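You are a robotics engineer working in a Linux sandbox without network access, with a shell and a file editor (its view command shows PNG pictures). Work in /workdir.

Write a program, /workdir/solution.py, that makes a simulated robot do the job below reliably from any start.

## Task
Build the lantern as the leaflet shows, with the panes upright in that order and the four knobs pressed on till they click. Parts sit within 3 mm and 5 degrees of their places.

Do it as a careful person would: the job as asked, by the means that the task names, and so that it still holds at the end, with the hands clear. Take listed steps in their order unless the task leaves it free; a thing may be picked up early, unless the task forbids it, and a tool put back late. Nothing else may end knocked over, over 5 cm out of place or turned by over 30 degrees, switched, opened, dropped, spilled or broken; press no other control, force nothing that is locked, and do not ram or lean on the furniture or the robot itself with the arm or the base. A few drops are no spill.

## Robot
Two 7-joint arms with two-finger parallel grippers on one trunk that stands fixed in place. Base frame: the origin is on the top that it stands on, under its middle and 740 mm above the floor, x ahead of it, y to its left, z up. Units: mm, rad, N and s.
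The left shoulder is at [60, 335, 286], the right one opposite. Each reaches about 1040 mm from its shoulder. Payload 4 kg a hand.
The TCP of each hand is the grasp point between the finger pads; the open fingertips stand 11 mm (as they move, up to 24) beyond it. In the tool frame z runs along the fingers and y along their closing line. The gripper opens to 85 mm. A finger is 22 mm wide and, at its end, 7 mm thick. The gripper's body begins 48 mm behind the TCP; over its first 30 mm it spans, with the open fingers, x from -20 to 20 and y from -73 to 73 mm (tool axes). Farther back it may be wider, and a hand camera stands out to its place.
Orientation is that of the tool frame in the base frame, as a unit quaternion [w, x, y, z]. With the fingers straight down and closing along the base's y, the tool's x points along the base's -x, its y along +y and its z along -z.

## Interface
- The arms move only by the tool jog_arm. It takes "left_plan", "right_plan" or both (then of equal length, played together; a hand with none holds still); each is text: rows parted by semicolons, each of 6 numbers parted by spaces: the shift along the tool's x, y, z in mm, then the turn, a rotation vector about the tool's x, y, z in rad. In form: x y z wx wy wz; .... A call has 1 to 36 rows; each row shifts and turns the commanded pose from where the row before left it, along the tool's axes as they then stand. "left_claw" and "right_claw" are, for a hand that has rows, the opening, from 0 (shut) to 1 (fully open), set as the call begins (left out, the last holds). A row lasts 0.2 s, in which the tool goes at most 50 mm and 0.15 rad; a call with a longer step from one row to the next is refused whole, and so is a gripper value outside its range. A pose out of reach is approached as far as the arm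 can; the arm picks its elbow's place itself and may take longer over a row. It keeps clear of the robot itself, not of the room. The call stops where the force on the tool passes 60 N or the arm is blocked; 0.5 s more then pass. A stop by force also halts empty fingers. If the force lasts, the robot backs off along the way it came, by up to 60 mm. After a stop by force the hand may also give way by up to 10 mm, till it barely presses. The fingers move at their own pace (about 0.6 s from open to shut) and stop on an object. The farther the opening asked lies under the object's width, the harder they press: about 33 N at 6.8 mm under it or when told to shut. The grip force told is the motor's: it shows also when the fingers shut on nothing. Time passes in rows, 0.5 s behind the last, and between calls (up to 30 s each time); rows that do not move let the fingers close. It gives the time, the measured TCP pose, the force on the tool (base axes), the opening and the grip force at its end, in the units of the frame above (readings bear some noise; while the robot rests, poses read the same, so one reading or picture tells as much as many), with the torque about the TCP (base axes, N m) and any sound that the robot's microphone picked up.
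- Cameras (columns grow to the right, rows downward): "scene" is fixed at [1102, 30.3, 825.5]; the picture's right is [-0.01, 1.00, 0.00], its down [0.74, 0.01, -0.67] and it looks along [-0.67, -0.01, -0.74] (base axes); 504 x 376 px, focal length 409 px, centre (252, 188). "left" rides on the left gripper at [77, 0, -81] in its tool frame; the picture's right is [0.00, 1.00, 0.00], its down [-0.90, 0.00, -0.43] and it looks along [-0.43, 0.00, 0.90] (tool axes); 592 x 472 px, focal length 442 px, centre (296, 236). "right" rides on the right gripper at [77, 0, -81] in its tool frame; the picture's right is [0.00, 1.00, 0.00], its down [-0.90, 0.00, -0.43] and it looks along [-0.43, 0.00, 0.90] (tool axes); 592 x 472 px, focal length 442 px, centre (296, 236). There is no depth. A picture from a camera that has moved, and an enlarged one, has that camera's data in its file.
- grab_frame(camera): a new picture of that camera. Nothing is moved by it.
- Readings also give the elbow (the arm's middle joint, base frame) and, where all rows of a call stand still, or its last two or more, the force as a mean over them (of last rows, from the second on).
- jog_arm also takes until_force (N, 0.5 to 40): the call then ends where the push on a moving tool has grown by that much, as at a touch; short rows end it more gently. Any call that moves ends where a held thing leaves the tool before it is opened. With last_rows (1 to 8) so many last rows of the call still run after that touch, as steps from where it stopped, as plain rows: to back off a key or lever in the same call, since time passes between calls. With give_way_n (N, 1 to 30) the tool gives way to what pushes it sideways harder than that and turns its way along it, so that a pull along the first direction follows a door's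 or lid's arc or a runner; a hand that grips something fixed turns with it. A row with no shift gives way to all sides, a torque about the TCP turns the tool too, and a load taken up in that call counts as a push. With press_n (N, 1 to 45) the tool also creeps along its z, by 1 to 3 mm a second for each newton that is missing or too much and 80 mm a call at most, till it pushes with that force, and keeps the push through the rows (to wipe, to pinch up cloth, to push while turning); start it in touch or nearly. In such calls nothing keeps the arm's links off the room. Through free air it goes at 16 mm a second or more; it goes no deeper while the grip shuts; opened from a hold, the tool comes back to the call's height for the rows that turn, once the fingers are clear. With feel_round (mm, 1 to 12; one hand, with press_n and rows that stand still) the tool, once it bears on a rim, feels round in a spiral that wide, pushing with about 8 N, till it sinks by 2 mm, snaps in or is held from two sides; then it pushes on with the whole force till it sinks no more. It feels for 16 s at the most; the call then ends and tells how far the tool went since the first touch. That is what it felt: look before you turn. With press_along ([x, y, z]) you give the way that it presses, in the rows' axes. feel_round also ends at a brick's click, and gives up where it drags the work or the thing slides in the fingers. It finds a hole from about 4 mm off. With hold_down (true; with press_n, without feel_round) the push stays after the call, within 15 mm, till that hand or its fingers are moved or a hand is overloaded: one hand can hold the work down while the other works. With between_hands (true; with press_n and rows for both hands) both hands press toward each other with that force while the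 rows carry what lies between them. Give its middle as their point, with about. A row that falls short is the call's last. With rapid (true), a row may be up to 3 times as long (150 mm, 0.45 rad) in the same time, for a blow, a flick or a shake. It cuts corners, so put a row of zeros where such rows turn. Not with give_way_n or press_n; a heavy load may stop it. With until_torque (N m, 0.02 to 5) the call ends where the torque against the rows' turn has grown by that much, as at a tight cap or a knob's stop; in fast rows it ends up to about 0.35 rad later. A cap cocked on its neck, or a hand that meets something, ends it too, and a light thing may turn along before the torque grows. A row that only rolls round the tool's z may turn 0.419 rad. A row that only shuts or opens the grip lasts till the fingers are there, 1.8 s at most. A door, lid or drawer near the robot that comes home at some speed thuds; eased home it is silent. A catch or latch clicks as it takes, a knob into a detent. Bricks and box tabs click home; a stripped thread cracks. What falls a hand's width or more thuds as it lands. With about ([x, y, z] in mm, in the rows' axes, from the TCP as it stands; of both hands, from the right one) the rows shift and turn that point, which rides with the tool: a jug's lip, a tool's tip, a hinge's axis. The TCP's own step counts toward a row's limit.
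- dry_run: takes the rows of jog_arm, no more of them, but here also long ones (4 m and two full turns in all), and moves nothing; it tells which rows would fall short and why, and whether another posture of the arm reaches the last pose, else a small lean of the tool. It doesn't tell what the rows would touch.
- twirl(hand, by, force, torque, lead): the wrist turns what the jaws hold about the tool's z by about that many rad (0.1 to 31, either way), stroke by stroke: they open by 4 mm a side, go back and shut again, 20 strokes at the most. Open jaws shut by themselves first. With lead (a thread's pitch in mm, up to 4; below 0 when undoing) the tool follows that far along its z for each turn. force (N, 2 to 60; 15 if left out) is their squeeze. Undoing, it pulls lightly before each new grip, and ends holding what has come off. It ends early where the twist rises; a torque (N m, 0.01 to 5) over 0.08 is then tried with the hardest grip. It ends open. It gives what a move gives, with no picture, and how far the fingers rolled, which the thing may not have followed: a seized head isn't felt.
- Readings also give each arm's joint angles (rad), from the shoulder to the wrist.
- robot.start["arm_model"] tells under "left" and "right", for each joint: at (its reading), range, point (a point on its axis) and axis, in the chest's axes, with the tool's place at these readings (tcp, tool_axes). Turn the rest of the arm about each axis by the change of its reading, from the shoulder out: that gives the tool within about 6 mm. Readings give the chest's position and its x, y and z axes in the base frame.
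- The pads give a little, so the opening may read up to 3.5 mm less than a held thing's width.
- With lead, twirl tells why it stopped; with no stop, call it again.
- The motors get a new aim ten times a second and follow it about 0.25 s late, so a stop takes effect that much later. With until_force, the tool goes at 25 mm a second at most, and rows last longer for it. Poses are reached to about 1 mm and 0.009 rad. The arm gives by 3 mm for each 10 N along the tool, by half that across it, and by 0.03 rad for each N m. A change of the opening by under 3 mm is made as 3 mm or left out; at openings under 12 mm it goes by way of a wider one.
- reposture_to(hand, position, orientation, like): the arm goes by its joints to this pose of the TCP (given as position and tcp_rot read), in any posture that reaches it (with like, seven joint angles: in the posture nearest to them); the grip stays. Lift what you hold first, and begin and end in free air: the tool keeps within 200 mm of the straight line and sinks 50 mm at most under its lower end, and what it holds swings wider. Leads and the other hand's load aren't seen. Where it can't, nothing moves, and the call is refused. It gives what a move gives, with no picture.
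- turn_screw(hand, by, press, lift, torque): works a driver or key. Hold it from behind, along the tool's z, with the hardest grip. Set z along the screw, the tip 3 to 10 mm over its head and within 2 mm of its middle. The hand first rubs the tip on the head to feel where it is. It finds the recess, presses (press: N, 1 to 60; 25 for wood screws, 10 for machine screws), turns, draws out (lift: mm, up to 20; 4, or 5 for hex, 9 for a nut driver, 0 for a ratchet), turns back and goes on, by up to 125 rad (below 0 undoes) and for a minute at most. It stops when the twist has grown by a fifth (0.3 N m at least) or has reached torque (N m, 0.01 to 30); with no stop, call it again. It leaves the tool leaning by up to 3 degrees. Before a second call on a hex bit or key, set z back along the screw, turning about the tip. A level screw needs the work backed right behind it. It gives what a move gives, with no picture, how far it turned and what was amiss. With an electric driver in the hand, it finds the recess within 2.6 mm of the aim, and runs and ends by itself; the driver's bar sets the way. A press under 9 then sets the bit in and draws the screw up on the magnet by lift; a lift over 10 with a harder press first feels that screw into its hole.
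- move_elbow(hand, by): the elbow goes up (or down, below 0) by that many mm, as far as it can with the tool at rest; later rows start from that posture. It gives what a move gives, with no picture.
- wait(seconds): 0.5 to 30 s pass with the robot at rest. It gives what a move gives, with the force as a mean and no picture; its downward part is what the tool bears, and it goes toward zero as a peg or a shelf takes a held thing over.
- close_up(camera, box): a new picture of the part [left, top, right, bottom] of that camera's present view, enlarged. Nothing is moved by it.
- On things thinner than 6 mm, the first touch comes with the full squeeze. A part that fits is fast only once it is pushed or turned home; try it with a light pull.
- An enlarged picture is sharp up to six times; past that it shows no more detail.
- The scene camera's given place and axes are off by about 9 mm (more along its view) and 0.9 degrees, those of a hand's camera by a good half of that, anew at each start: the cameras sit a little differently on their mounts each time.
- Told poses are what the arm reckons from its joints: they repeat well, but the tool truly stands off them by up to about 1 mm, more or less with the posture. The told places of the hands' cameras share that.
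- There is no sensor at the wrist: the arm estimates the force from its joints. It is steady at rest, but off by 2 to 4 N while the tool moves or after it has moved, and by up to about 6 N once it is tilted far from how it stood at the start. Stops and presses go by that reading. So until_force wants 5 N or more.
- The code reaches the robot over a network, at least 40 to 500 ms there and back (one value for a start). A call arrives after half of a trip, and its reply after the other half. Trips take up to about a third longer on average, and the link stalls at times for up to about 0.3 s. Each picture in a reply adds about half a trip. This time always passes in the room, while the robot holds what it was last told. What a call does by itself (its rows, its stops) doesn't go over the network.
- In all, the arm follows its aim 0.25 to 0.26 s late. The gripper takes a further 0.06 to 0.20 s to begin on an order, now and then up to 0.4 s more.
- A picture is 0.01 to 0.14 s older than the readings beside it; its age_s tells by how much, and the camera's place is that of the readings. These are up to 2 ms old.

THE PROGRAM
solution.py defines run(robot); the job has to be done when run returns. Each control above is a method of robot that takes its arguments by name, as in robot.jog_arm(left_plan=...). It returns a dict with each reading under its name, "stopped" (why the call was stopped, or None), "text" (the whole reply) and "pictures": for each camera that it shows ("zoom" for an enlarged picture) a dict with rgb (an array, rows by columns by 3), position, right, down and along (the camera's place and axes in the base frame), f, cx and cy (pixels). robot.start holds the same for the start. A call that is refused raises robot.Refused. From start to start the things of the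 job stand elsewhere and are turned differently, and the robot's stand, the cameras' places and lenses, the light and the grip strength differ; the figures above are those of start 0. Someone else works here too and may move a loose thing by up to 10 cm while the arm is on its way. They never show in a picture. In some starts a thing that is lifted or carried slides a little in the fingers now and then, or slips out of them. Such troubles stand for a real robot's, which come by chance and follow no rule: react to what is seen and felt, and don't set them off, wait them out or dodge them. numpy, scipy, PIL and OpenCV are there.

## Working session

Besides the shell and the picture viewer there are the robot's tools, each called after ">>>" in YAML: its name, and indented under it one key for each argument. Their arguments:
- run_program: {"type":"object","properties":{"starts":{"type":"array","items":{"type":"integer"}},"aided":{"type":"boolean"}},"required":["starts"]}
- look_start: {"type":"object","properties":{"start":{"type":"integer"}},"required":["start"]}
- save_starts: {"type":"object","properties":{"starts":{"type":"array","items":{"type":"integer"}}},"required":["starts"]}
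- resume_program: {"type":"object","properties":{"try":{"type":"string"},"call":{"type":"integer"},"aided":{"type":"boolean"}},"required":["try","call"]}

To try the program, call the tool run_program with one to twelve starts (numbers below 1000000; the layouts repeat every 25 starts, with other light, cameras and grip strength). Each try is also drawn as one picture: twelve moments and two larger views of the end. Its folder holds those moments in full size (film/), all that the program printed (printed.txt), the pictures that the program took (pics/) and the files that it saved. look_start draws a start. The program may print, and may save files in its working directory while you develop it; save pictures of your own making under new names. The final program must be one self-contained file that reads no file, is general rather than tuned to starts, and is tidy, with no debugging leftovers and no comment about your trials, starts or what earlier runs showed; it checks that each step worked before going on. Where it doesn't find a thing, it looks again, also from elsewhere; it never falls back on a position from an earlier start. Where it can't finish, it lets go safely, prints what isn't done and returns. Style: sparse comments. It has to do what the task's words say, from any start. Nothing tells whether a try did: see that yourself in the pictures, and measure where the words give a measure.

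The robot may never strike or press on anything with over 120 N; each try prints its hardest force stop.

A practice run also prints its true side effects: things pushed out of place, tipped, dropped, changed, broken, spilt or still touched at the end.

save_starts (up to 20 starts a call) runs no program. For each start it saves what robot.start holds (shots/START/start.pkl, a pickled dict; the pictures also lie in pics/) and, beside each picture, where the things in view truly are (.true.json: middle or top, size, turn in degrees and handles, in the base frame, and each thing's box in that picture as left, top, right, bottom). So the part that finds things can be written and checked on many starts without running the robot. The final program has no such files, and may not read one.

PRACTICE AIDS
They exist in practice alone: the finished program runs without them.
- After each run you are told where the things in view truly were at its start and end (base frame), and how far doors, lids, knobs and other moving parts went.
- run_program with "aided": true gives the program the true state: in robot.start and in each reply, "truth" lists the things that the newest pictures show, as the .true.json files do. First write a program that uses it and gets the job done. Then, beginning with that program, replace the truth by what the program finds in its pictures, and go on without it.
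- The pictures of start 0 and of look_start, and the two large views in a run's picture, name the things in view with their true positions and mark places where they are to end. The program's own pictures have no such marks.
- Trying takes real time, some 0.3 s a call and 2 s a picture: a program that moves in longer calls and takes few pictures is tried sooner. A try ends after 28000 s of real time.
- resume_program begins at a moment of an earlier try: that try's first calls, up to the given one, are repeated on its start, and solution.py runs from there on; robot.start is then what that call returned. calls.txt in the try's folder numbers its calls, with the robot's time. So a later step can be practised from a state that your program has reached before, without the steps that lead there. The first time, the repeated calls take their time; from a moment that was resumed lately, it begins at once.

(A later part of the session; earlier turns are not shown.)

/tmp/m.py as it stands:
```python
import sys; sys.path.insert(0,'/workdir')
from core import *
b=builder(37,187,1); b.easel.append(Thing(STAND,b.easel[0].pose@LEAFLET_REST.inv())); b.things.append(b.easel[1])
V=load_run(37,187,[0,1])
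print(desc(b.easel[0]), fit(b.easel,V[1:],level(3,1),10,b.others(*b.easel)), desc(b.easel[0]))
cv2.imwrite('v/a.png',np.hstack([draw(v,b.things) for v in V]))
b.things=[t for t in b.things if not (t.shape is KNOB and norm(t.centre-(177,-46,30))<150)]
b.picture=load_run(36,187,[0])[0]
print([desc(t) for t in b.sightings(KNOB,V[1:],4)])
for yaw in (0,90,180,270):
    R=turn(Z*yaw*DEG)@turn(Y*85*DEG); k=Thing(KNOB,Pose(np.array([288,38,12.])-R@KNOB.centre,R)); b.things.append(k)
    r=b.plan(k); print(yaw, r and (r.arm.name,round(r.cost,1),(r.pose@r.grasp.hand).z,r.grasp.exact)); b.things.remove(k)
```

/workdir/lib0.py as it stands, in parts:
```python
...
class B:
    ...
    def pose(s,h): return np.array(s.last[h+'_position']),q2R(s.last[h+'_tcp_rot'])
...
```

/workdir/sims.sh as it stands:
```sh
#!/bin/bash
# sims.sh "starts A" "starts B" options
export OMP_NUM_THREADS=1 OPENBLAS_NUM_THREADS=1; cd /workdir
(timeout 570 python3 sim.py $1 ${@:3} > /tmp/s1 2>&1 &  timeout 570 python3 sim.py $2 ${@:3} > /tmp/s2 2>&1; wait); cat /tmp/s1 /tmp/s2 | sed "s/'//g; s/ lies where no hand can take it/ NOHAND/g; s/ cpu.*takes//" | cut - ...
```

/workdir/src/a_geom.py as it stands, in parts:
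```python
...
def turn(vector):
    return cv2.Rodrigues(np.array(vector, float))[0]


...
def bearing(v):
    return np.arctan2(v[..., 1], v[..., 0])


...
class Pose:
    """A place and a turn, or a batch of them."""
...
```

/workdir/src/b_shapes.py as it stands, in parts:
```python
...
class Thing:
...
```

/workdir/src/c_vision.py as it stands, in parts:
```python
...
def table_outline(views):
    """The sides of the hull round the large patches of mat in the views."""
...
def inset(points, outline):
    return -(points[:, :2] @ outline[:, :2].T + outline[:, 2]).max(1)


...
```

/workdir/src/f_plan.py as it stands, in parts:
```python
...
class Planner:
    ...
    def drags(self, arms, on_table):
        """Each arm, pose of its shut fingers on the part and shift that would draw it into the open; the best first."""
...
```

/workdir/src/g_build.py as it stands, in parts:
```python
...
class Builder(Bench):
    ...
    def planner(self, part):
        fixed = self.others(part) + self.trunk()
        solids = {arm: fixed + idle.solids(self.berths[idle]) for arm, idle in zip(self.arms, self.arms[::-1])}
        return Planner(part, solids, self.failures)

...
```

```bash
cd /workdir; cat src/e_bench.py
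```

```text
# ---------------------------------------------------------------- finding things

def look_alikes(shape):
    """The poses, in its own frame, for which a part is easily mistaken."""
    core = Z * shape.inside[:, 2].mean()
    if shape is POST:
        turns = [q.R @ turn(X * flip) for q in QUARTERS for flip in (0, np.pi)]
    elif shape is KNOB:
        turns = [swing(Z, np.array(axis)) for axis in itertools.product((0, 1, -1), repeat=3) if any(axis)]
    elif shape.name == 'lantern':
        turns = [q.R for q in QUARTERS]
    elif shape in PANES:
        turns = [tilted(angle).R for angle in (0, 90, 180, 270)]
    else:
        turns = [np.eye(3)] + [turn(X * np.pi)] * (shape is TEALIGHT)
    poses = [Pose(core - R @ core, R) for R in turns]
    return (poses + [Pose(Z * by) for by in (-17, -9, 9, 17) if shape is POST]
            + [poses[1].shifted((x, 0, z)) for x, z in 12 * CORNERS if shape in PANES])


def headroom(thing, others):
    """How far the thing floats over what could bear it, or below 0 how far it is sunk in; a tenon doesn't count."""
    hull = thing.shape.hull
    return gaps(thing.pose @ hull[hull[:, 2] >= 0], others).min()


def likeliest(guesses, views, others):
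    """Fits each guess to the views, the better ones again. Gives the best and the share of its edges that match."""
    def improve(guess, scale):
        twists, reach = (loose(2, 220 / guess.shape.radius), 5) if guess.shape in STEPS else (level(5, 2, 1), 12)
        share = fit([guess], views, twists * scale, reach * scale, others)
        unborne = np.clip(abs(headroom(guess, others)) - 3, 0, 8)
        grooves = grooved(guess, views, others) if guess.shape is POST else 0
        motif = upright_motif(guess, views, others) if guess.shape in MARKS else 0
        return share + 0.5 * filled(guess, views, others) + grooves + 0.3 * motif - 0.03 * unborne, share, guess

    if not guesses:
        return None, 0.0
    for scale, keep in ((1, 8), (0.7, 4), (0.45, 2), (0.3, 1)):
        results = sorted((improve(guess, scale) for guess in guesses), key=lambda result: -result[0])[:keep]
        guesses = [guess for _, _, guess in results]
    return guesses[0], results[0][1]


def identify(guess, proposals, views, others):
    """As likeliest, but it goes on with fresh proposals, and poses like the best one, till the match is good."""
    shape = guess.shape
    best, share = likeliest([guess] + proposals(2), views, others)
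    for count in (0, 0, 6, 0, 6, 0):
        changes = look_alikes(shape) + [Pose(shape.centre).twisted(twist) @ Pose(-shape.centre)
                                        for twist in rng.normal(0, 6, (4 * count, 6)) / np.repeat([1, 0.6 * shape.radius], 3)]
        rivals = [Thing(shape, best.pose @ change) for change in changes]
        rivals += [Thing(shape, Pose(best.centre - shape.centre))] * (shape in (KNOB, TEALIGHT))
        for rival in rivals * (shape in (KNOB, TEALIGHT)):
            rival.pose = rival.pose.shifted(-Z * np.clip(headroom(rival, others), -10, 10))
        before = share
        best, share = likeliest([best] + rivals + (proposals(count) if count else []), views, others)
        hopeless = share < 0.5 and filled(best, views, others) < 0.3
        if hopeless or shape not in STEPS or (0.72 if shape in PANES + [FRAME] else 0.57) < share < before + 0.04:
            break
    return best, share


class Bench:
    """What is known of the table, and the looking that keeps it true."""

    def __init__(self, robot):
        self.arms = [Arm(robot, 'right'), Arm(robot, 'left')]
        self.scene = Camera(robot, 'scene')
        self.things, self.built, self.boards, self.easel = [], [], [], []  # the easel is the leaflet and its stand
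        self.picture, self.views = None, []  # of the whole table, and of the thing last inspected
        self.unknown = 280.0  # how high things may stand that have not been found yet
        self.berths = {arm: self.berth(arm) for arm in self.arms}

    def trunk(self):
        return [rod(47, 0, 340, *arm.chain.foot[:2]) for arm in self.arms] + [rod(55, 0, 120), rod(36, 0, 700)]

    def others(self, *things):
        return solids_of([t for t in self.things if t not in things])

    def obstacles(self, *things):
        idle = [s for arm in self.arms if arm is not self.arm for s in arm.solids()]
        roof = [box((0, -700, -1), (1200, 700, self.unknown))]
        return self.others(self.arm.load, *things) + self.trunk() + idle + roof

    def overview(self, points=None, border=15.0):
        view = self.scene.shoot(points, border)
        view.blockers = [s for arm in self.arms for s in arm.solids()]
        return view

    def home(self, arm, reach=450, angle=0.5):
        return arm.chain.from_polar([reach, angle * np.sign(arm.chain.foot[1]), 400, 0, 0, 0])

    def berth(self, arm):
        """Where the arm waits: at home, or farther aside if it would hide much from the scene camera there."""
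        poses = self.home(arm), self.home(arm, 330, 1.35)
        shown = [self.scene.sight.without(arm.solids(pose)).layer('open').mean() for pose in poses]
        return poses[int(shown[1] > 1.12 * shown[0])]

    def rise(self, arm):
        high = arm.chain.from_polar(arm.chain.raised(arm.chain.polar(arm.tool), 400))
        arm.retreat(Z, -arm.tool.z)
        arm.glide(high, 40, 0)

    def unfold(self):
        for arm in self.arms:
            self.rise(arm)
        for arm in self.arms[::-1]:
            arm.reposture(self.home(arm))

    def straighten(self, tolerance):
        """Where the joints have wandered from the plain posture, goes home and takes that again. Tells whether it did."""
        arm = self.arm
        if abs(arm.joints - arm.chain.sketch(arm.tool)[2])[:6].max() < tolerance:
            return False
        if not arm.travel(self.home(arm), self.obstacles()):
            self.rise(arm)
        arm.reposture(self.home(arm))
        return True

    def travel(self, goal, width=None):
        def arrives():
            return self.arm.travel(goal, self.obstacles(), width)

        return arrives() or (self.straighten(0.6) and arrives())

    def go(self, goal, width=None):
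        if not self.travel(goal, width):
            raise Trouble(f'the {self.arm.name} arm found no free way')

    def use(self, arm):
        if arm is not self.arm:
            self.go(self.berths[self.arm])
            self.arm = arm
        if not arm.calibrated:
            self.calibrate()

    def turn_to(self, point):
        """Takes the right arm, unless the point is far from it and much nearer to the left one."""
        right, left = (norm(flat(point) - arm.chain.foot) for arm in self.arms)
        self.use(self.arms[int(right > max(left, 700) + 90)])

    def vantage(self, point, distance, spin=0, lean=0, aside=0.0):
        """The tool's pose from which its camera sees the point, a little aside of the picture's middle."""
        R = turn(Z * bearing(point - self.arm.chain.foot)) @ turn(Y * lean * DEG) @ turn(Z * spin * DEG) @ HAND_DOWN
        return Pose(point - R @ (LENS @ (distance * unit(np.array([aside, -0.12, 1])))), R)

    def can_stand(self, tool):
        solids = self.obstacles()
        return clearance(self.arm.bulk(FULL_OPEN), tool, solids) > 25 and self.arm.chain.reaches(tool, solids)

    def view_from(self, tools, points=None, border=25.0):
        """A picture from the first of the tool's poses that the arm can take, in a list; else an empty list."""
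        for tool in itertools.islice(filter(self.can_stand, tools), 5):
            if self.travel(tool, None if self.arm.load else FULL_OPEN):
                return [self.arm.look(points, border).without(self.arm.load.solids if self.arm.load else [])]
        return []

    def views_of(self, thing, count, border=25.0):
        """Pictures of the thing from different sides, with as little as possible in the way."""
        arm, views, centre = self.arm, [], thing.centre
        points = thing.pose @ thing.shape.inside[:30]
        near = [s for s in self.others(thing) + self.trunk() if s.distance(centre[None])[0] < 150]
        hand = finger_solids(arm.width) + Thing(arm.load.shape, arm.grip).solids if arm.load else finger_solids(FULL_OPEN)
        distance = 130 + 1.7 * (thing.shape.radius + border)
        choices = []
        for farther, *angles in itertools.product((1, 1.25, 1.6), (0, -50, 50, -100, 100, 180), (0, -20, 20, -40), (0, -0.36, 0.36)):
            tool = self.vantage(centre, distance * farther, *angles)
            sight = arm.sight(tool)
            covered = hidden(points, sight.pose.p, near + [s.at(tool) for s in hand]).mean()
            edge_on = max(0, 1 - np.linalg.svd(np.cross(points - points.mean(0), unit(centre - sight.pose.p)))[1][1] / 50)
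            unseen = covered + edge_on - sight.shows(thing.corners, 15).mean()
            choices.append((3 * farther + 6 * unseen + 0.3 * arm.chain.effort(tool), tool))

        def cost(choice):
            own, tool = choice
            alike = sum(max(0, 1 - between(tool @ LENS.p - centre, v.pose.p - centre) / (38 * DEG)) for v in views)
            return own + 6 * alike + twist_between(tool, arm.aim) + norm(tool.p - arm.aim.p) / 1000

        for _ in range(count):
            views += self.view_from([tool for _, tool in sorted(choices, key=cost)], thing.corners, border)
        return views

    def rests(self, shape):
        """The ways in which a loose part may lie on the mat, a board or the lantern."""
        floors = [0, 9, 16, DECK] + [DECK + BODY + FRAME_THICK] * (len(self.built) > 5)
        turns = [turn(X * lean * DEG) for lean in ((0, 0, 0, 45) if shape is FRAME else (0, 0, 45, 90, 90, 140))]
        turns += [turn(X * lean * DEG) @ tilted(90).R for lean in (0, 45) if shape in PANES]
        return [Pose(Z * (floor - (shape.hull @ R[2]).min()), R) for R in turns for floor in floors]

    def vacant(self, points, *things):
        return (gaps(points + Z * 0.1, self.others(*things, *self.boards) + self.trunk(), 5) > 1) & (points[:, 0] > -60)

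    def could_lie(self, shape, points, *things):
        """Whether a thing not yet accounted for could have its middle at these points."""
        propped = gaps(points, self.others(*things), shape.radius) < np.minimum(shape.radius, points[:, 2] - 1)
        return self.vacant(points, *things) & (propped | (points[:, 2] < 30) | (shape not in STEPS))

    def is_real(self, fitted, share, guess):
        """Whether a thing that was fitted to the last views in place of a guess, with this share of its edges, is there."""
        shape, views, others = fitted.shape, self.views, self.others(guess)
        if share < (0.51 if shape in (KNOB, TEALIGHT, BASE) else 0.42):
            return False
        if shape in STEPS and self.vacant(fitted.pose @ shape.inside + Z * 2, guess).mean() < 0.4:
            return False
        if shape in (KNOB, TEALIGHT):
            shown, whole = (sum(len(visible([fitted], view, solids)) for view in views) for solids in (others, []))
            printed = fitted.centre[2] > 19 and gaps(fitted.centre[None], solids_of(self.easel[:1]))[0] < 12
            if printed or shown < 0.4 * whole:
                return False
        # Glare can bleach a thing; then its edges have to speak for it, or the scene camera.
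        return (filled(fitted, views, others) > (0.15 if share > 0.68 else 0.35) or (share > 0.72 and shape.colour == 'brown')
                or (share > 0.62 and filled(fitted, [self.overview(fitted.corners)], others) > 0.6))

    def inspect(self, thing, ways=None, border=25.0, again=True):
        """Looks closely where the thing is thought to be and settles its pose. Tells whether it is there."""
        def allowed(points):
            return (norm(points - core, axis=1) < border + 0.5 * shape.radius) & self.could_lie(shape, points, thing)

        def proposals(keep):
            return propose(shape, views, ways or self.rests(shape), allowed, keep, 0 if ways else 1.5)

        shape, core, others = thing.shape, thing.pose @ thing.shape.inside.mean(0), self.others(thing)
        count = 1 if not self.arm.calibrated else 3 if shape in (KNOB, POST) or thing.lean > 30 * DEG else 2
        self.views = views = self.views_of(thing, count, border)
        if not views:
            return False
        if self.arm.calibrated:
            best, share = identify(Thing(shape, thing.pose), proposals, views, others)
        else:
            (best,), share = max((locate([t], views[0], others) for t in [thing] + proposals(2)), key=lambda result: result[1])
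        cut_off = norm(best.centre - thing.centre) > 12 and not all(view.shows(best.corners).all() for view in views)
        if again and cut_off and not ways and filled(best, views, others) > 0.3:
            thing.pose = best.pose
            return self.inspect(thing, ways, border, False)
        if not self.is_real(best, share, thing):
            return False
        if shape in (TEALIGHT, KNOB) and best.lean < 7 * DEG:
            displace([best], Pose(best.centre, swing(best.pose.z, Z)) @ Pose(-best.centre))
        if shape in PANES:
            best.pose = best.pose.shifted(-Z * np.clip(headroom(best, solids_of(self.boards)), -2, 0) * (best.lean > 30 * DEG))
            best.pose = best.pose @ UPENDED if best.lean > 165 * DEG else best.pose
        thing.pose = best.pose if self.arm.calibrated else standing(flat(best.pose.p), bearing(best.pose.x))
        return True

    def glance(self, point):
        return self.view_from(self.vantage(point, far, 0, lean) for far in (480, 580, 400) for lean in (0, -20, -40))

    def glances(self, near):
        """Fresh pictures, first round the given places and then of the whole table."""
        for point in near:
            yield self.views_of(Thing(KNOB, Pose(flat(point) + Z * 16)), 2, 160)
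        yield [self.overview()]
        foot = self.arm.chain.foot
        points = [foot + reach * heading(-angle * DEG * np.sign(foot[1]))
                  for reach, angle in ((200, 0), (200, 70), (450, 55), (450, 25), (450, -5), (750, 5), (750, 25), (750, 45))]
        points += [stand.pose @ np.array([x, 165, 0]) for stand in self.easel[1:] for x in (-200, 0, 200)]
        for point in sorted(points, key=lambda point: min((norm(point - place) for place in near), default=0)):
            yield self.glance(point)

    def sightings(self, shape, views, keep, ways=None):
        """Where the views suggest a thing of this shape that is not accounted for yet."""
        def allowed(points):
            by_the_work = not (ways and self.built) or norm(flat(points - self.built[0].centre), axis=1) < 500
            return self.could_lie(shape, points) & (inset(points, table) > -30) & by_the_work

        table = table_outline([self.scene.sight] + views)
        floors = [t for t in self.things if t.shape.colour in ('board', 'brown') and t.shape.colour != shape.colour]
        known = [s.grown(2) for s in self.others(*floors) + self.trunk()]
        known += [s.grown(18) for s in solids_of(self.easel[1:]) if shape is not KNOB]
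        return propose(shape, [v.without(known, None if ways else table) for v in views], ways or self.rests(shape), allowed, keep)

    def find(self, shape, views=(), near=(), ways=None):
        """Finds a thing of this shape that is not accounted for yet."""
        def merit(thing, pictures):
            best, share = likeliest(copies([thing]), pictures, self.others())
            return share + 0.5 * filled(best, pictures, self.others())

        def unchecked(thing):
            return sum(norm(thing.centre - point) < 25 for point in checked) < 2

        def candidates():
            """The likely ones of each picture at once, the doubtful ones last."""
            doubtful = {}
            for pictures in itertools.chain([list(views)], self.glances(near)):
                things = filter(unchecked, self.sightings(shape, pictures, 2 if ways else 7, ways))
                marks = {thing: 1 if ways else merit(thing, pictures) for thing in things}
                for thing in sorted(marks, key=marks.get, reverse=True)[:2]:
                    if marks[thing] > 0.68:
                        yield thing
                    else:
                        doubtful[thing] = marks[thing]
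            yield from itertools.islice(filter(unchecked, sorted(doubtful, key=doubtful.get, reverse=True)), 8)

        checked = []
        for candidate in candidates():
            checked.append(candidate.centre)
            if self.inspect(candidate, ways, 40):
                self.things.append(candidate)
                return candidate
        raise Trouble(f'no {shape.name} was found')

    def relocate(self):
        """Finds the lantern again after it was moved."""
        base, unknown = self.built[0], self.unknown
        shape = assembly('lantern', 'brown', copies(self.built, base.pose.inv()))
        self.things = [t for t in self.things if t not in self.built]
        self.unknown = max(unknown, shape.corners[:, 2].max())
        try:
            found = self.find(shape, [self.overview(base.corners, 150)], [base.centre], [Pose()])
            self.things.remove(found)
            displace(self.built, found.pose @ base.pose.inv())
        finally:
            self.things += self.built
            self.unknown = unknown

    def calibrate(self):
        """Measures the hand camera's mount on the lantern."""
        arm, base = self.arm, self.built[0]
        corners = np.vstack([t.corners for t in self.built])
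        middle, close = flat(base.centre) + Z * corners[:, 2].mean(), 235 + corners[:, 2].max()
        views = []
        for spin, aside, farther in ((0, -0.36, 120), (0, 0.36, 120), (110, 0, 0), (40, -0.2, 0), (-40, 0.2, 0), (-110, 0, 0)):
            ways = itertools.product((0, -15, -30, -45), (0, 50, 100, 150))
            views += self.view_from((self.vantage(middle, close + farther + more, spin, lean, aside) for lean, more in ways), corners)
        for _ in range(2):
            misses = calibrate(arm.camera, self.built, views, self.others(*self.built))
        if misses is None or len(misses) < 5 or misses.max() > 0.9:
            arm.camera.mount = Pose()
            self.relocate()
            raise Trouble(f'the {arm.name} camera could not be measured')
        arm.calibrated = True

    def add_rack(self, shape, picture):
        rack = self.find(shape, [picture], ways=[Pose()])
        rack.shape = POST_BOARD if shape is POST_RACK else PANE_BOARD
        self.boards.append(rack)
        return rack.pose

    def add_leaflet(self, views, elsewhere=()):
        """Finds the leaflet on its stand, which faces the work."""
        self.things, self.easel = [t for t in self.things if t not in self.easel], []
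        for pictures in itertools.chain([views], elsewhere):
            guesses = [likeliest([t], pictures, [])[0] for t in self.sightings(LEAFLET, pictures, 8, [LEAFLET_REST])
                       if flat(self.built[0].centre - t.centre) @ t.pose.z > 0 and filled(t, pictures) > 0.42]
            if guesses:
                leaflet = max(guesses, key=lambda t: likeness(LEAFLET, t.pose, pictures) + filled(t, pictures))
                self.easel = [leaflet, Thing(STAND, leaflet.pose @ LEAFLET_REST.inv())]
                self.things += self.easel
                return leaflet
        raise Trouble('no leaflet was found')

    def survey(self):
        self.travel(self.berths[self.arm])
        self.things, self.built, self.boards, self.easel, self.unknown = [], [], [], [], 280.0
        self.picture = picture = self.overview()
        base = self.find(BASE, [picture], ways=[Pose()])
        self.built.append(base)
        align(picture, [base], 0, 1.2)
        leaflet = self.add_leaflet([picture], self.glances([]))
        above = self.glance(leaflet.centre)
        self.add_leaflet([picture] + above)
        self.unknown = 125.0
        self.calibrate()
        align(picture, [base], 0, 0.6)
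        self.add_leaflet([picture] + above)

        pose = self.add_rack(PANE_RACK, picture)
        orders = [[Thing(shape, pose @ slot) for shape, slot in zip(PANES, slots)] for slots in itertools.permutations(SLOTS)]
        self.things += max(orders, key=lambda panes: sum(filled(t, self.views) for t in panes))
        self.things += self.sightings(FRAME, self.views + [picture], 1)
        pose = self.add_rack(POST_RACK, picture)
        self.things += [Thing(POST, pose @ hole) for hole in HOLES]
        align(picture, self.things, 4, 0.2)
        self.things += self.sightings(TEALIGHT, self.views + [picture], 1)
        self.things += self.sightings(KNOB, self.views, 4)
        self.unknown = 0.0
```

```bash
cd /workdir; cat >> /tmp/m.py <<'E'
table=table_outline([b.picture])
print('stand',b.easel[1].pose.p, bearing(b.easel[1].pose.x)/DEG, 'knob in stand frame', b.easel[1].pose.inv()@np.array([288,38,12.]))
for yaw in (0,90):
    R=turn(Z*yaw*DEG)@turn(Y*85*DEG); k=Thing(KNOB,Pose(np.array([288,38,12.])-R@KNOB.centre,R)); b.things.append(k)
    b.failures=[]
    r=next(b.planner(k).drags(b.arms, lambda p: inset(p,table).min()>0),None)
    print(yaw, r and (r[0].name,r[1].p,r[1].z,r[2])); b.things.remove(k)
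E
time python3 /tmp/m.py; cat src/d_arm.py
```

```text
leaflet c[440.3  19.8 133.4] yaw-2.9 lean62.0 0.8333853483200073 leaflet c[442.5  20.5 133.4] yaw-2.4 lean62.0
['knob c[285.2  48.   27.3] yaw-10.9 lean140.0', 'knob c[284.8  38.4  10.7] yaw-147.9 lean0.0', 'knob c[304.3  23.3   9.7] yaw-88.7 lean90.0', 'knob c[304.1  38.3  29.7] yaw-87.9 lean90.0']
0 None
90 None
180 None
270 None
stand [439.53 -50.53   1.04] -2.4246343444034677 knob in stand frame [-155.13   82.04   10.96]
0 None
90 None


# ---------------------------------------------------------------- the arms

HAND_DOWN = np.diag([1.0, -1.0, -1.0])
LENS = Pose((77, 0, -81.25), turn((-0.349, -0.349, 1.5426)))
FULL_OPEN, STANDOFF = 85.0, 50.0
UPPER_ARM, FOREARM, WRIST, NEAREST, FARTHEST = 421.0, 314.0, 310.0, 250.0, 725.0
PALM = [rod(46, -330, -72), box((40, -16, -122), (102, 16, -72)), box((30, -48, -170), (72, 48, -140))]


def fingertip(width):
    """How far the fingertips stand beyond the TCP at this opening."""
    return min(24.0, np.sqrt(57 ** 2 - (width / 2 - 5) ** 2) - 32)


def linkage(width):
    """The joints of one finger as (y, z): inner and outer pivot, elbow, outer and inner end."""
    link = np.array([width / 2 - 5, np.sqrt(57 ** 2 - (width / 2 - 5) ** 2)])
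    inner, outer = np.array([12.7, -77]), np.array([30.6, -83.5])
    return inner, outer, outer + 31.8 * heading(bearing(link) - 56 * DEG)[:2], outer + link + (0, 0.1), inner + link


@lru_cache
def finger_points(width):
    tip = fingertip(width)
    pads = [(x, y, tip - z) for x in np.linspace(-11, 11, 7) for y in (0, 3.5, 7) for z in (0, 4, 9, 16, 24, 34)]
    backs = [(x, 14, tip - z) for x in (-7, 0, 7) for z in (10, 17, 25, 34)]
    side = np.array(pads + backs) + (0, width / 2, 0)
    return np.vstack([side, side * (1, -1, 1)])


@lru_cache
def hand_balls(width):
    """The hand behind its fingertips, as rows of a centre and a radius."""
    inner, outer, elbow, knuckle, root = linkage(width)
    heel = np.array([width / 2 + 8, fingertip(width) - 40])
    links = ((inner, root, 12), (outer, elbow, 6), (elbow, knuckle, 6), (knuckle, heel, 6))
    side = [(s * x, *p, 8) for a, b, x in links for p in np.linspace(a, b, 6) for s in (-1, 1)]
    side += [(0, 16, -80, 22), (0, 6, -110, 40), (-46, 8, -108, 22), (-46, 8, -128, 22), (54, 32, -155, 22), (54, 11, -155, 22)]
    middle = [(82, 0, -93, 26), (55, 0, -110, 16)] + [(0, 0, z, 54) for z in range(-150, -320, -32)]
    return np.vstack([side, np.array(side) * (1, -1, 1, 1), middle])


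def finger_solids(width):
    tip, half = fingertip(width), width / 2
    parts = (((-12, half - 0.7, tip - 39), (12, half + 8, tip + 1)), ((-9, half, tip - 45), (9, half + 17, tip)),
             ((-21, half - 1, -80), (21, half + 38, tip - 35)))
    return [box(np.multiply(a, (1, s, 1)), np.multiply(b, (1, s, 1))) for a, b in parts for s in (-1, 1)]


def dots(points, radius=0.0):
    return np.c_[points, np.full(len(points), radius)]


def gaps(points, solids, within=80.0):
    """How far each point is from the table and the solids; exact up to within."""
    out = points[:, 2].copy()
    low, high = points.min(0, initial=1e4), points.max(0, initial=-1e4)
    squares = np.einsum('ij,ij->i', points, points)
    for solid in solids:
        centre, reach = solid.pose.p, norm(solid.half) + within
        if norm(centre - centre.clip(low, high)) < reach:
            near = np.flatnonzero(squares - points @ (2 * centre) < reach ** 2 - centre @ centre)
            out[near] = np.minimum(out[near], solid.distance(points[near]))
    return out


def clearance(balls, poses, solids):
    """The least gap between the solids and the balls (rows of a centre and a radius) in each pose."""
    points = poses @ balls[:, :3]
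    return (gaps(points.reshape(-1, 3), solids, balls[:, 3].max() + 30).reshape(points.shape[:-1]) - balls[:, 3]).min(-1)


def lean_cost(height):
    """What it costs to point the tool so that its z has this vertical part."""
    lean = np.arccos(np.clip(-height, -1, 1)) / DEG
    return np.where(lean < 66, (lean / 35) ** 2 + (np.maximum(lean - 46, 0) / 8) ** 2, np.inf)


class Chain:
    """One arm's kinematics."""

    def __init__(self, model, chest):
        self.zero, self.limits = np.array(model['at']), np.array(model['range']).T
        self.points = chest @ model['point']
        self.axes = unit(np.array(model['axis']) @ chest.R.T)
        self.tool = chest @ Pose(model['tcp'], np.array(model['tool_axes']).T)
        self.sense = np.sign(self.axes[0, 2])
        self.foot = flat(self.points[0])
        self.shoulder = self.foot + Z * self.points[1, 2]

    def forward(self, q):
        R, p = np.eye(3), np.zeros(3)
        points, axes = np.empty((7, 3)), np.empty((7, 3))
        for k, angle in enumerate(q - self.zero):
            points[k], axes[k] = R @ self.points[k] + p, R @ self.axes[k]
            R = turn(axes[k] * angle) @ R
            p = points[k] - R @ self.points[k]
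        return Pose(p, R) @ self.tool, points, axes

    def solve(self, q, goal):
        """The nearest joint angles that reach the goal, or None."""
        low, high = self.limits[0] + 0.03, self.limits[1] - 0.03
        for _ in range(25):
            tool, points, axes = self.forward(q)
            miss = np.r_[(goal.p - tool.p) / 300, rotvec(goal.R @ tool.R.T)]
            if norm(miss) < 0.002:
                return q
            slopes = np.r_[np.cross(axes, tool.p - points).T / 300, axes.T]
            for _ in range(2):
                step = slopes.T @ np.linalg.solve(slopes @ slopes.T + 1e-4 * np.eye(6), miss)
                slopes = slopes * ~(((q <= low) & (step < 0)) | ((q >= high) & (step > 0)))
            q = np.clip(q + step * min(1, 0.3 / max(abs(step).max(), 1e-9)), low, high)
        return None

    def polar(self, pose):
        """The wrist's distance and bearing from the arm's foot; the tool's height, lean (two parts) and spin."""
        out = pose.p - WRIST * pose.z - self.foot
        R = turn(-Z * bearing(out)) @ pose.R
        lean = swing(-Z, R[:, 2])
        return np.r_[norm(out[:2]), bearing(out), pose.p[2], rotvec(lean)[:2], bearing(lean.T @ R[:, 0])]

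    def from_polar(self, c):
        R = turn(Z * c[1]) @ turn((c[3], c[4], 0)) @ turn(Z * c[5]) @ HAND_DOWN
        return Pose(self.foot + c[0] * heading(c[1]) + WRIST * flat(R[:, 2]) + Z * c[2], R)

    def raised(self, c, height, inward=0.0, aside=0.0):
        """The polar pose at another height, drawn in at least as far as the arm's reach demands."""
        rise = height + WRIST * np.cos(norm(c[3:5])) - self.shoulder[2]
        reach = np.sqrt(max((FARTHEST - 15) ** 2 - rise ** 2, NEAREST ** 2))
        return np.r_[min(c[0] - inward, reach), c[1] + aside / c[0], height, c[3:]]

    def sketch(self, tools):
        """With the elbow up: the wrist's distance from the shoulder, its bend and rough joint angles."""
        wrist = tools.p - WRIST * tools.z - self.shoulder
        stretch, out = norm(wrist, axis=-1), unit(flat(wrist))
        d = np.clip(stretch, NEAREST, FARTHEST)
        elbow = np.arccos((d * d - UPPER_ARM ** 2 - FOREARM ** 2) / (2 * UPPER_ARM * FOREARM))
        shoulder = np.arccos(wrist[..., 2] / stretch) - np.arcsin(FOREARM * np.sin(elbow) / d)
        ahead, up = (tools.z * out).sum(-1), tools.z[..., 2]
        bend = np.arccos(np.clip(ahead * np.sin(shoulder + elbow) + up * np.cos(shoulder + elbow), -1, 1))
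        spin = wrap(bearing(tools.x * (1 - tools.z[..., 2:]) + tools.z * tools.x[..., 2:]) - bearing(out))
        pitch = wrap(np.arctan2(ahead, up) - shoulder - elbow)
        return stretch, bend, np.stack([self.sense * bearing(out), shoulder, 0 * d, elbow, 0 * d, pitch, self.sense * spin], -1)

    def effort(self, tools):
        """What it costs the arm to take each pose; infinite where it can't."""
        stretch, bend, q = self.sketch(tools)
        strains = (stretch - 685) / 15, (290 - stretch) / 20, (bend - 1.6) * 8, -q[..., 5] * 2, (abs(q[..., 0]) - 1.6) * 4
        cost = lean_cost(tools.z[..., 2]) + (q[..., 6] / 2.4) ** 2 + (tools.y[..., 2] / 0.4) ** 2 + np.maximum(strains, 0).sum(0)
        before_pole = q[..., 0] * self.sense * np.sign(self.foot[1]) > -1.55
        return np.where((stretch > NEAREST) & (stretch < FARTHEST) & (bend < 1.95) & before_pole, cost, np.inf)

    def reaches(self, tool, solids):
        q = self.posture(tool) if self.effort(tool) < np.inf else None
        return q is not None and self.leeway(q, solids) > 0

    def posture(self, tool):
        """Joint angles with the elbow up that reach the pose with some room to spare, or None."""
        stretch, _, rough = self.sketch(tool)
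        q = self.solve(rough.clip(*self.limits), tool) if NEAREST < stretch < FARTHEST else None
        return q if q is not None and abs(q - rough).max() < 1.3 else None

    def balls(self, q, sway=0.0):
        """The links as balls, which are larger by sway at the elbow."""
        joints = np.c_[self.forward(q)[1][[2, 3, 5]], 52 + sway * np.array([0.5, 1, 0])]
        return np.vstack([np.linspace(joints[0], joints[1], 5), np.linspace(joints[1], joints[2], 7)])

    def leeway(self, q, solids):
        return clearance(self.balls(q, 70), Pose(), solids) - 12


class Arm:
    def __init__(self, robot, name):
        start = robot.start
        self.robot, self.name, self.camera = robot, name, Camera(robot, name)
        self.chain = Chain(start['arm_model'][name], Pose(start['chest position'], np.array(start['chest axes']).T))
        self.offsets, self.bias = [], np.zeros(3)
        self.load = self.grip = None  # the thing held, and its pose in the tool's frame
        self.dropped = None
        self.calibrated = False
        self.clicks = 0  # catches heard to take, less those heard to let go
        self.drifts = [np.zeros(3)]  # how far the tool lately stood off its aim
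        self.read(start)
        self.reconcile(self.camera.sight)
        self.aim = self.tool

    def read(self, reply):
        """Takes over a reply's readings, with the tool's place in the same terms as its camera's."""
        w, x, y, z = reply[self.name + '_tcp_rot']
        self.reply = reply
        self.told = np.array(reply[self.name + '_position'])
        self.place(Pose(self.told + self.bias, Rotation.from_quat([x, y, z, w]).as_matrix()))
        self.width, self.squeezing = reply[self.name + '_width'], reply[self.name + '_finger_force'] > 0.8
        self.joints = np.array(reply[self.name + '_joint angles'])
        heard = ' '.join(text for text in reply.get('text', '').splitlines() if text.startswith('heard'))
        self.clicks += heard.count('snap') + heard.count('click') - heard.count('pop')

    def reconcile(self, view):
        """Places the tool by its camera. Their told places differ by a shift in the base frame and one in the tool's."""
        tool = view.told @ LENS.inv()
        self.offsets.append(np.c_[np.eye(3), tool.R, tool.p - self.told])
        rows = np.vstack(self.offsets + [np.eye(6, 7) * (0.3, 0.3, 0.7, 0.1, 0.1, 0.1, 0)])
        shift = np.linalg.lstsq(rows[:, :6], rows[:, 6], rcond=None)[0][3:]
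        self.bias = np.median(np.array(self.offsets[-9:]) @ np.r_[0, 0, 0, -shift, 1], axis=0)
        self.place(tool.shifted(-tool.R @ shift))

    def place(self, tool):
        self.tool = tool
        if self.load:
            self.load.pose = tool @ self.grip

    def plan_text(self, poses):
        steps = [a.inv() @ b for a, b in zip([self.aim] + poses, poses)]
        return '; '.join(' '.join(f'{v:.6f}' for v in np.r_[s.p, Rotation.from_matrix(s.R).as_rotvec()]) for s in steps)

    def jog(self, poses, width=None, **options):
        """Sends the tool through the poses, one a row. Gives why it was stopped, or None."""
        start, stopped = self.aim, None
        if width is not None:
            options[self.name + '_claw'] = float(np.clip(width / FULL_OPEN, 0, 1))
        while poses and not stopped:
            rows, poses = poses[:36], poses[36:]
            self.read(self.robot.jog_arm(**{self.name + '_plan': self.plan_text(rows)}, **options))
            stopped = self.reply['stopped']
            self.aim = min([self.aim] + rows, key=lambda row: apart(row, self.tool)) if stopped else rows[-1]
        if 'the measured one' in str(stopped):
            self.aim = self.tool
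        self.track(start, stopped or 'press_n' in options)
        if self.load and (self.width < 1.2 or 'left the tool' in str(stopped)):
            raise self.loss()
        return stopped

    def loss(self):
        self.dropped, self.load = self.load, None
        return Trouble(f'the {self.dropped.shape.name} slipped out of the fingers')

    def track(self, start, forced):
        """Keeps the reckoned aim in step with the robot's own."""
        moved_far = norm(start.p - self.aim.p) > 45 or twist_between(start, self.aim) > 0.02
        if forced or moved_far or norm(self.tool.p - self.aim.p) > 3:
            share = 1 if twist_between(self.aim, self.tool) > 0.025 else 0 if forced else 0.25
            self.aim = Pose(self.tool.p, self.aim.toward(self.tool, share).R)
            self.drifts = []
        self.drifts.append(self.tool.p - self.aim.p)

    def aiming(self, goal):
        """The aim that brings the tool to a goal close by."""
        return Pose(goal.p - np.mean(self.drifts[-4:], axis=0), goal.R @ self.tool.R.T @ self.aim.R)

    def hold(self, thing, grip):
        self.load, self.grip = thing, grip
        self.place(self.tool)

    def release(self, width):
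        self.load = None
        self.set_width(width)

    def way(self, goal, step, start=None):
        start = start or self.aim
        count = int(max(norm(goal.p - start.p) / step, norm(rotvec(goal.R @ start.R.T)) / min(0.14, step / 100))) + 1
        return [start.toward(goal, (k + 1) / count) for k in range(count)]

    def glide(self, goal, step=15.0, rest=1, **options):
        return self.jog(self.way(goal, step) + [goal] * rest, **options)

    def retreat(self, *ways):
        """Moves a little along the first of the ways that is in reach. Tells whether nothing hindered that."""
        goal = next((goal for goal in (self.aim.shifted(30 * way) for way in ways) if self.allows([goal])), None)
        return goal is not None and not self.glide(goal, 5, until_force=20)

    def push_down(self, force, path=None, **options):
        self.jog(path or [self.aim] * 6, press_n=force, press_along=(-Z @ self.tool.R).tolist(), **options)

    def set_width(self, width):
        self.jog([self.aim] * 4, width)

    def close_on(self, width, gently):
        """Shuts the fingers on a thing this wide; gently, they go only just under its width."""
        for target in (width - 1.4, width - 2.2, width - 3.2, width - 4.2) if gently else (0,):
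            if gently:
                self.set_width(width + 5)
            self.set_width(target)
            if self.squeezing:
                break

    def allows(self, poses):
        poses = [poses[k] for k in np.unique(np.linspace(len(poses) - 1, 0, min(len(poses), 36)).astype(int))]
        try:
            return 'fall short' not in self.robot.dry_run(**{self.name + '_plan': self.plan_text(poses)})['text']
        except self.robot.Refused:
            return False

    def bulk(self, width=None):
        width = self.width if width is None else width
        parts = [hand_balls(width), dots(finger_points(width)[::5], 3)]
        if self.load:
            parts.append(dots(self.grip @ np.vstack([self.load.shape.corners, self.load.shape.inside[:60]]), 1))
        return np.vstack(parts)

    def routes(self, goal):
        """Ways to the goal that swing round the arm's foot: the direct one, arches of growing height, then detours."""
        a, b = self.chain.polar(self.aim), self.chain.polar(goal)
        wound = self.chain.sense * self.joints[6]
        a[5] = wound + wrap(a[5] - wound)
        ends = [np.r_[b[:5], spin] for spin in b[5] + np.array([0, -2, 2]) * np.pi if abs(spin) < 3.9]
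        ends.sort(key=lambda end: abs(end[5] - a[5]) + 2 * abs(end[5]))
        top = max(a[2], b[2])
        arches = [[(share, top + lift), (1 - share, top + lift)] for lift in (0, 30, 60, 100, 150, 210) for share in (0, 0.2)]
        detours = rng.uniform([(0, a[2], -50, -80), (0.2, top, -50, 0), (1, b[2], -50, -80)],
                              [(0, a[2] + 250, 50, 80), (0.8, 520, 250, 0), (1, b[2] + 250, 50, 80)], (30, 3, 4))
        for end, bends in itertools.chain(itertools.product(ends, [[]] + arches), itertools.product(ends, detours)):
            stops = [a] + [self.chain.raised(a + share * (end - a), *where) for share, *where in bends] + [end]
            path = []
            for c, d in zip(stops, stops[1:]):
                change = d - c
                length = norm(change[:3] * (1, max(c[0], d[0]), 1))
                angle = np.hypot(change[1] + change[5], norm(change[3:5]))
                for s in np.linspace(c, d, int(max(length / 32, angle / 0.13)) + 2)[1:]:
                    path += self.way(self.chain.from_polar(s), 45, path[-1] if path else None)
            yield path

    def follows(self, path, solids):
        q = self.joints
        least = min(0, self.chain.leeway(q, solids) - 10)
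        for pose in path:
            q = self.chain.solve(q, pose)
            if q is None or self.chain.leeway(q, solids) < least:
                return False
        return True

    def travel(self, goal, solids, width=None, margin=25.0):
        """Goes to the goal by a way that keeps clear of the solids."""
        bulk = self.bulk() if width is None else np.vstack([self.bulk(), self.bulk(width)])
        ends = clearance(bulk, stack([self.aim, goal]), solids)
        refusals = 0
        for path in self.routes(goal):
            dense = [a.toward(b, s) for a, b in zip([self.aim] + path, path) for s in (0.5, 1)]
            away = np.array([[norm(pose.p - end.p) for end in (self.aim, goal)] for pose in dense])
            needed = np.minimum(margin, (ends - 1.5 + 0.12 * np.maximum(away - 30, 0)).min(1))
            if refusals < 4 and (clearance(bulk, stack(dense), solids) > needed).all() and self.follows(path, solids):
                if self.allows(path):
                    eased = [dense[0]] + path[:-1] + [dense[-2], goal, goal]
                    stopped = self.jog(eased, width)
                    if stopped or apart(self.tool, goal) > 12:
                        raise Trouble(f'the {self.name} arm did not arrive ({stopped})')
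                    return True
                refusals += 1
        return False

    def reposture(self, goal):
        x, y, z, w = Rotation.from_matrix(goal.R).as_quat()
        self.read(self.robot.reposture_to(hand=self.name, position=goal.p.tolist(), orientation=[w, x, y, z],
                                          like=self.chain.posture(goal).tolist()))
        self.aim = self.tool

    def solids(self, tool=None):
        """The arm as it stands, or as it would stand with its tool there."""
        joints = self.chain.posture(tool) if tool else self.joints
        links = [ball(radius, centre) for *centre, radius in self.chain.balls(joints)]
        return [s.at(tool or self.tool) for s in finger_solids(self.width) + PALM] + links

    def sight(self, tool):
        """The view that the camera would have with the tool there; it holds no fresh picture."""
        self.camera.sight.told = tool @ LENS
        return self.camera.sight

    def look(self, points=None, border=12.0):
        self.sight(self.tool)
        view = self.camera.shoot(points, border)
        self.reconcile(view)
        view.blockers = [s.at(self.tool).grown(0 if self.calibrated else 6) for s in finger_solids(self.width)]
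        return view
real	0m9.859s
user	0m11.340s
sys	0m0.140s
```

View /workdir/v/a.png

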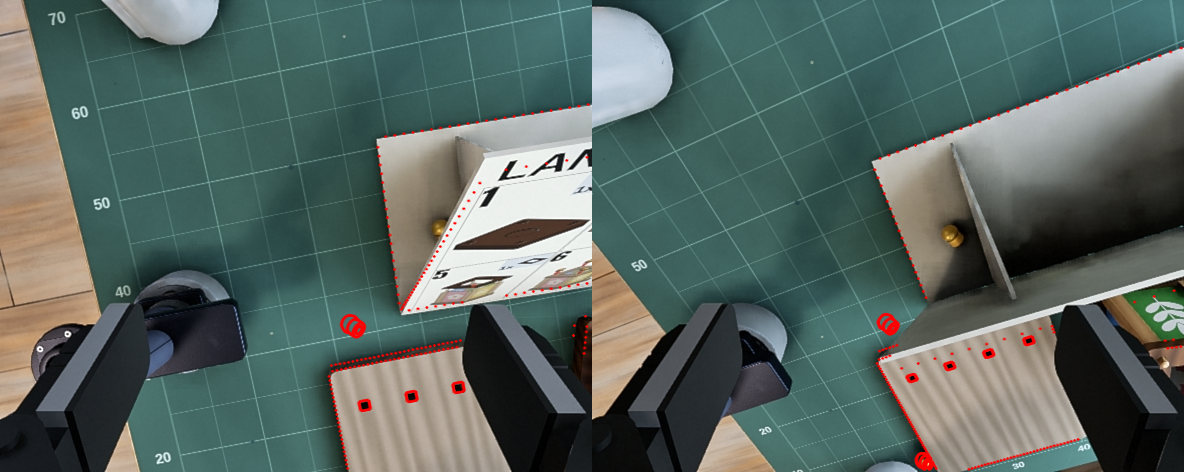

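```bash
cd /workdir; time ./sims.sh "0 8" "6 20"; cat tw4.py | head -40
```

```text
0 ok t737 15 {str1.4: 1, knob stop: 1}
8 ok t709 14 {str1.4: 1, noway: 1, str0.6: 1}
6 ok t725 15 {knob stop: 1}
20 ok t833 19 {knob stop: 5}
from tw import *
if 'off' in sys.argv: Camera.balanced=lambda s,rgb: np.float32(rgb)/255
S=sorted(map(int,os.listdir('shots'))); bad=[]; n=0
for s in [s for s in S if s>100][:60]:
    b=Builder(FakeRobot(s)); v=b.scene.sight; v.blockers=[x for a in b.arms for x in a.solids()]; L=leaflet(s); n+=1
    T=truth(s)+truth(s%25)
    tb=[t for t in T if 'base' in t['name']][0]; base=Thing(BASE,standing(flat(tb['centre']),tb['yaw']*DEG))
    k=[norm(flat(t.centre-base.centre))<45 for t in b.sightings(BASE,[v],2,[Pose()])]
    if not k[:1]==[True]: bad.append('%d:base%s'%(s,'2nd' if any(k) else 'NO'))
    b.things=[base]; b.built=[base]; align(v,[base],0,1.2)
    try:
        g=b.add_leaflet([v]); d=norm(g.centre-L.centre)
        if d>25: bad.append('%d:leaf%.0f'%(s,d))
    except Trouble: bad.append('%d:leafNO'%s)
    b.things=[base,L]
    for shape,key in ((PANE_RACK,'sun pane'),(POST_RACK,'lantern post')):
        c=np.mean([t['centre'] for t in T if t['name']==key],0)
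        k=[norm(flat(t.centre-c))<135 for t in b.sightings(shape,[v],2,[Pose()])]
        if not k[:1]==[True]: bad.append('%d:%s%s'%(s,shape.name,'2nd' if any(k) else 'NO'))
print(n,bad)
real	0m57.029s
user	1m30.387s
sys	0m1.598s
```

```bash
cd /workdir; time ./sims.sh "1 2 3 4 5 7 9 10 11 12" "13 14 15 16 17 18 19 21 22 23 24"
```

```text
1 ok t632 14 {}
2 ok t684 15 {knob stop: 1}
3 ok t723 14 {noway: 2, str0.6: 2}
4 ok t639 14 {}
5 ok t729 14 {noway: 1, str1.4: 2}
7 ok t728 14 {str1.4: 2}
9 ok t688 15 {tealight stop: 1, str1.4: 1}
10 ok t655 14 {str1.4: 1}
11 ok t631 14 {}
12 ok t631 14 {}
13 ok t718 14 {noway: 1, str0.6: 1}
14 ok t754 14 {str1.4: 2}
15 ok t716 14 {str1.4: 2}
16 ok t620 14 {}
17 ok t698 15 {str1.4: 1, knob stop: 1}
18 ok t622 14 {}
19 ok t630 14 {}
21 ok t684 14 {}
22 ok t778 17 {tealight stop: 1, knob stop: 2}
23 ok t707 14 {noway: 1, str0.6: 1}
24 ok t787 17 {str1.4: 1, knob stop: 3}
real	3m16.529s
user	5m48.321s
sys	0m7.240s
```

```bash
cd /workdir; time python3 tw4.py
```

```text
60 ['111:baseNO', '171:leaf74', '1021:baseNO', '1033:leaf505', '1041:post rack2nd', '1045:leaf45', '1045:pane rack2nd']
real	3m2.225s
user	3m24.058s
sys	0m2.622s
```

```bash
cd /workdir; time ./sims.sh "1 3 5 9 11 13" "15 17 19 21 23 24" drop=0.3
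```

```text
1 ok t841 20 {post stop: 1, knob stop: 1}
3 ok t1286 30 {noway: 4, str0.6: 2, left arm found no free way: 2, sun pane stop: 1, drag: 1, leaf pane NOHAND: 1, leaf pane stop: 1, NODRAG: 3, knob NOHAND: 3, str1.4: 1, knob stop: 1}
5 ok t1036 21 {noway: 1, str0.6: 1, post stop: 1, sun pane stop: 1, str1.4: 1, knob stop: 1}
9 ok t888 20 {tealight stop: 1, str1.4: 2, post stop: 1, blossom pane stop: 1}
11 ok t1138 27 {post stop: 1, sun pane stop: 1, str1.4: 1, noway: 1, str0.6: 1, knob stop: 4}
13 ok t1013 22 {sun pane stop: 1}
15 ok t1179 25 {post stop: 1, str1.4: 3, blossom pane stop: 1, noway: 1, str0.6: 1, knob stop: 1}
17 ok t1004 23 {str1.4: 3, post stop: 1, knob stop: 4, noway: 1, right arm found no free way: 1}
19 ok t644 14 {str1.4: 1}
21 ok t997 21 {post stop: 1, noway: 1, str0.6: 1, blossom pane stop: 1, knob stop: 1}
23 ok t1029 21 {post stop: 3, str1.4: 2}
24 ok t906 19 {str1.4: 1, knob stop: 3}
real	4m7.325s
user	7m14.433s
sys	0m7.733s
```

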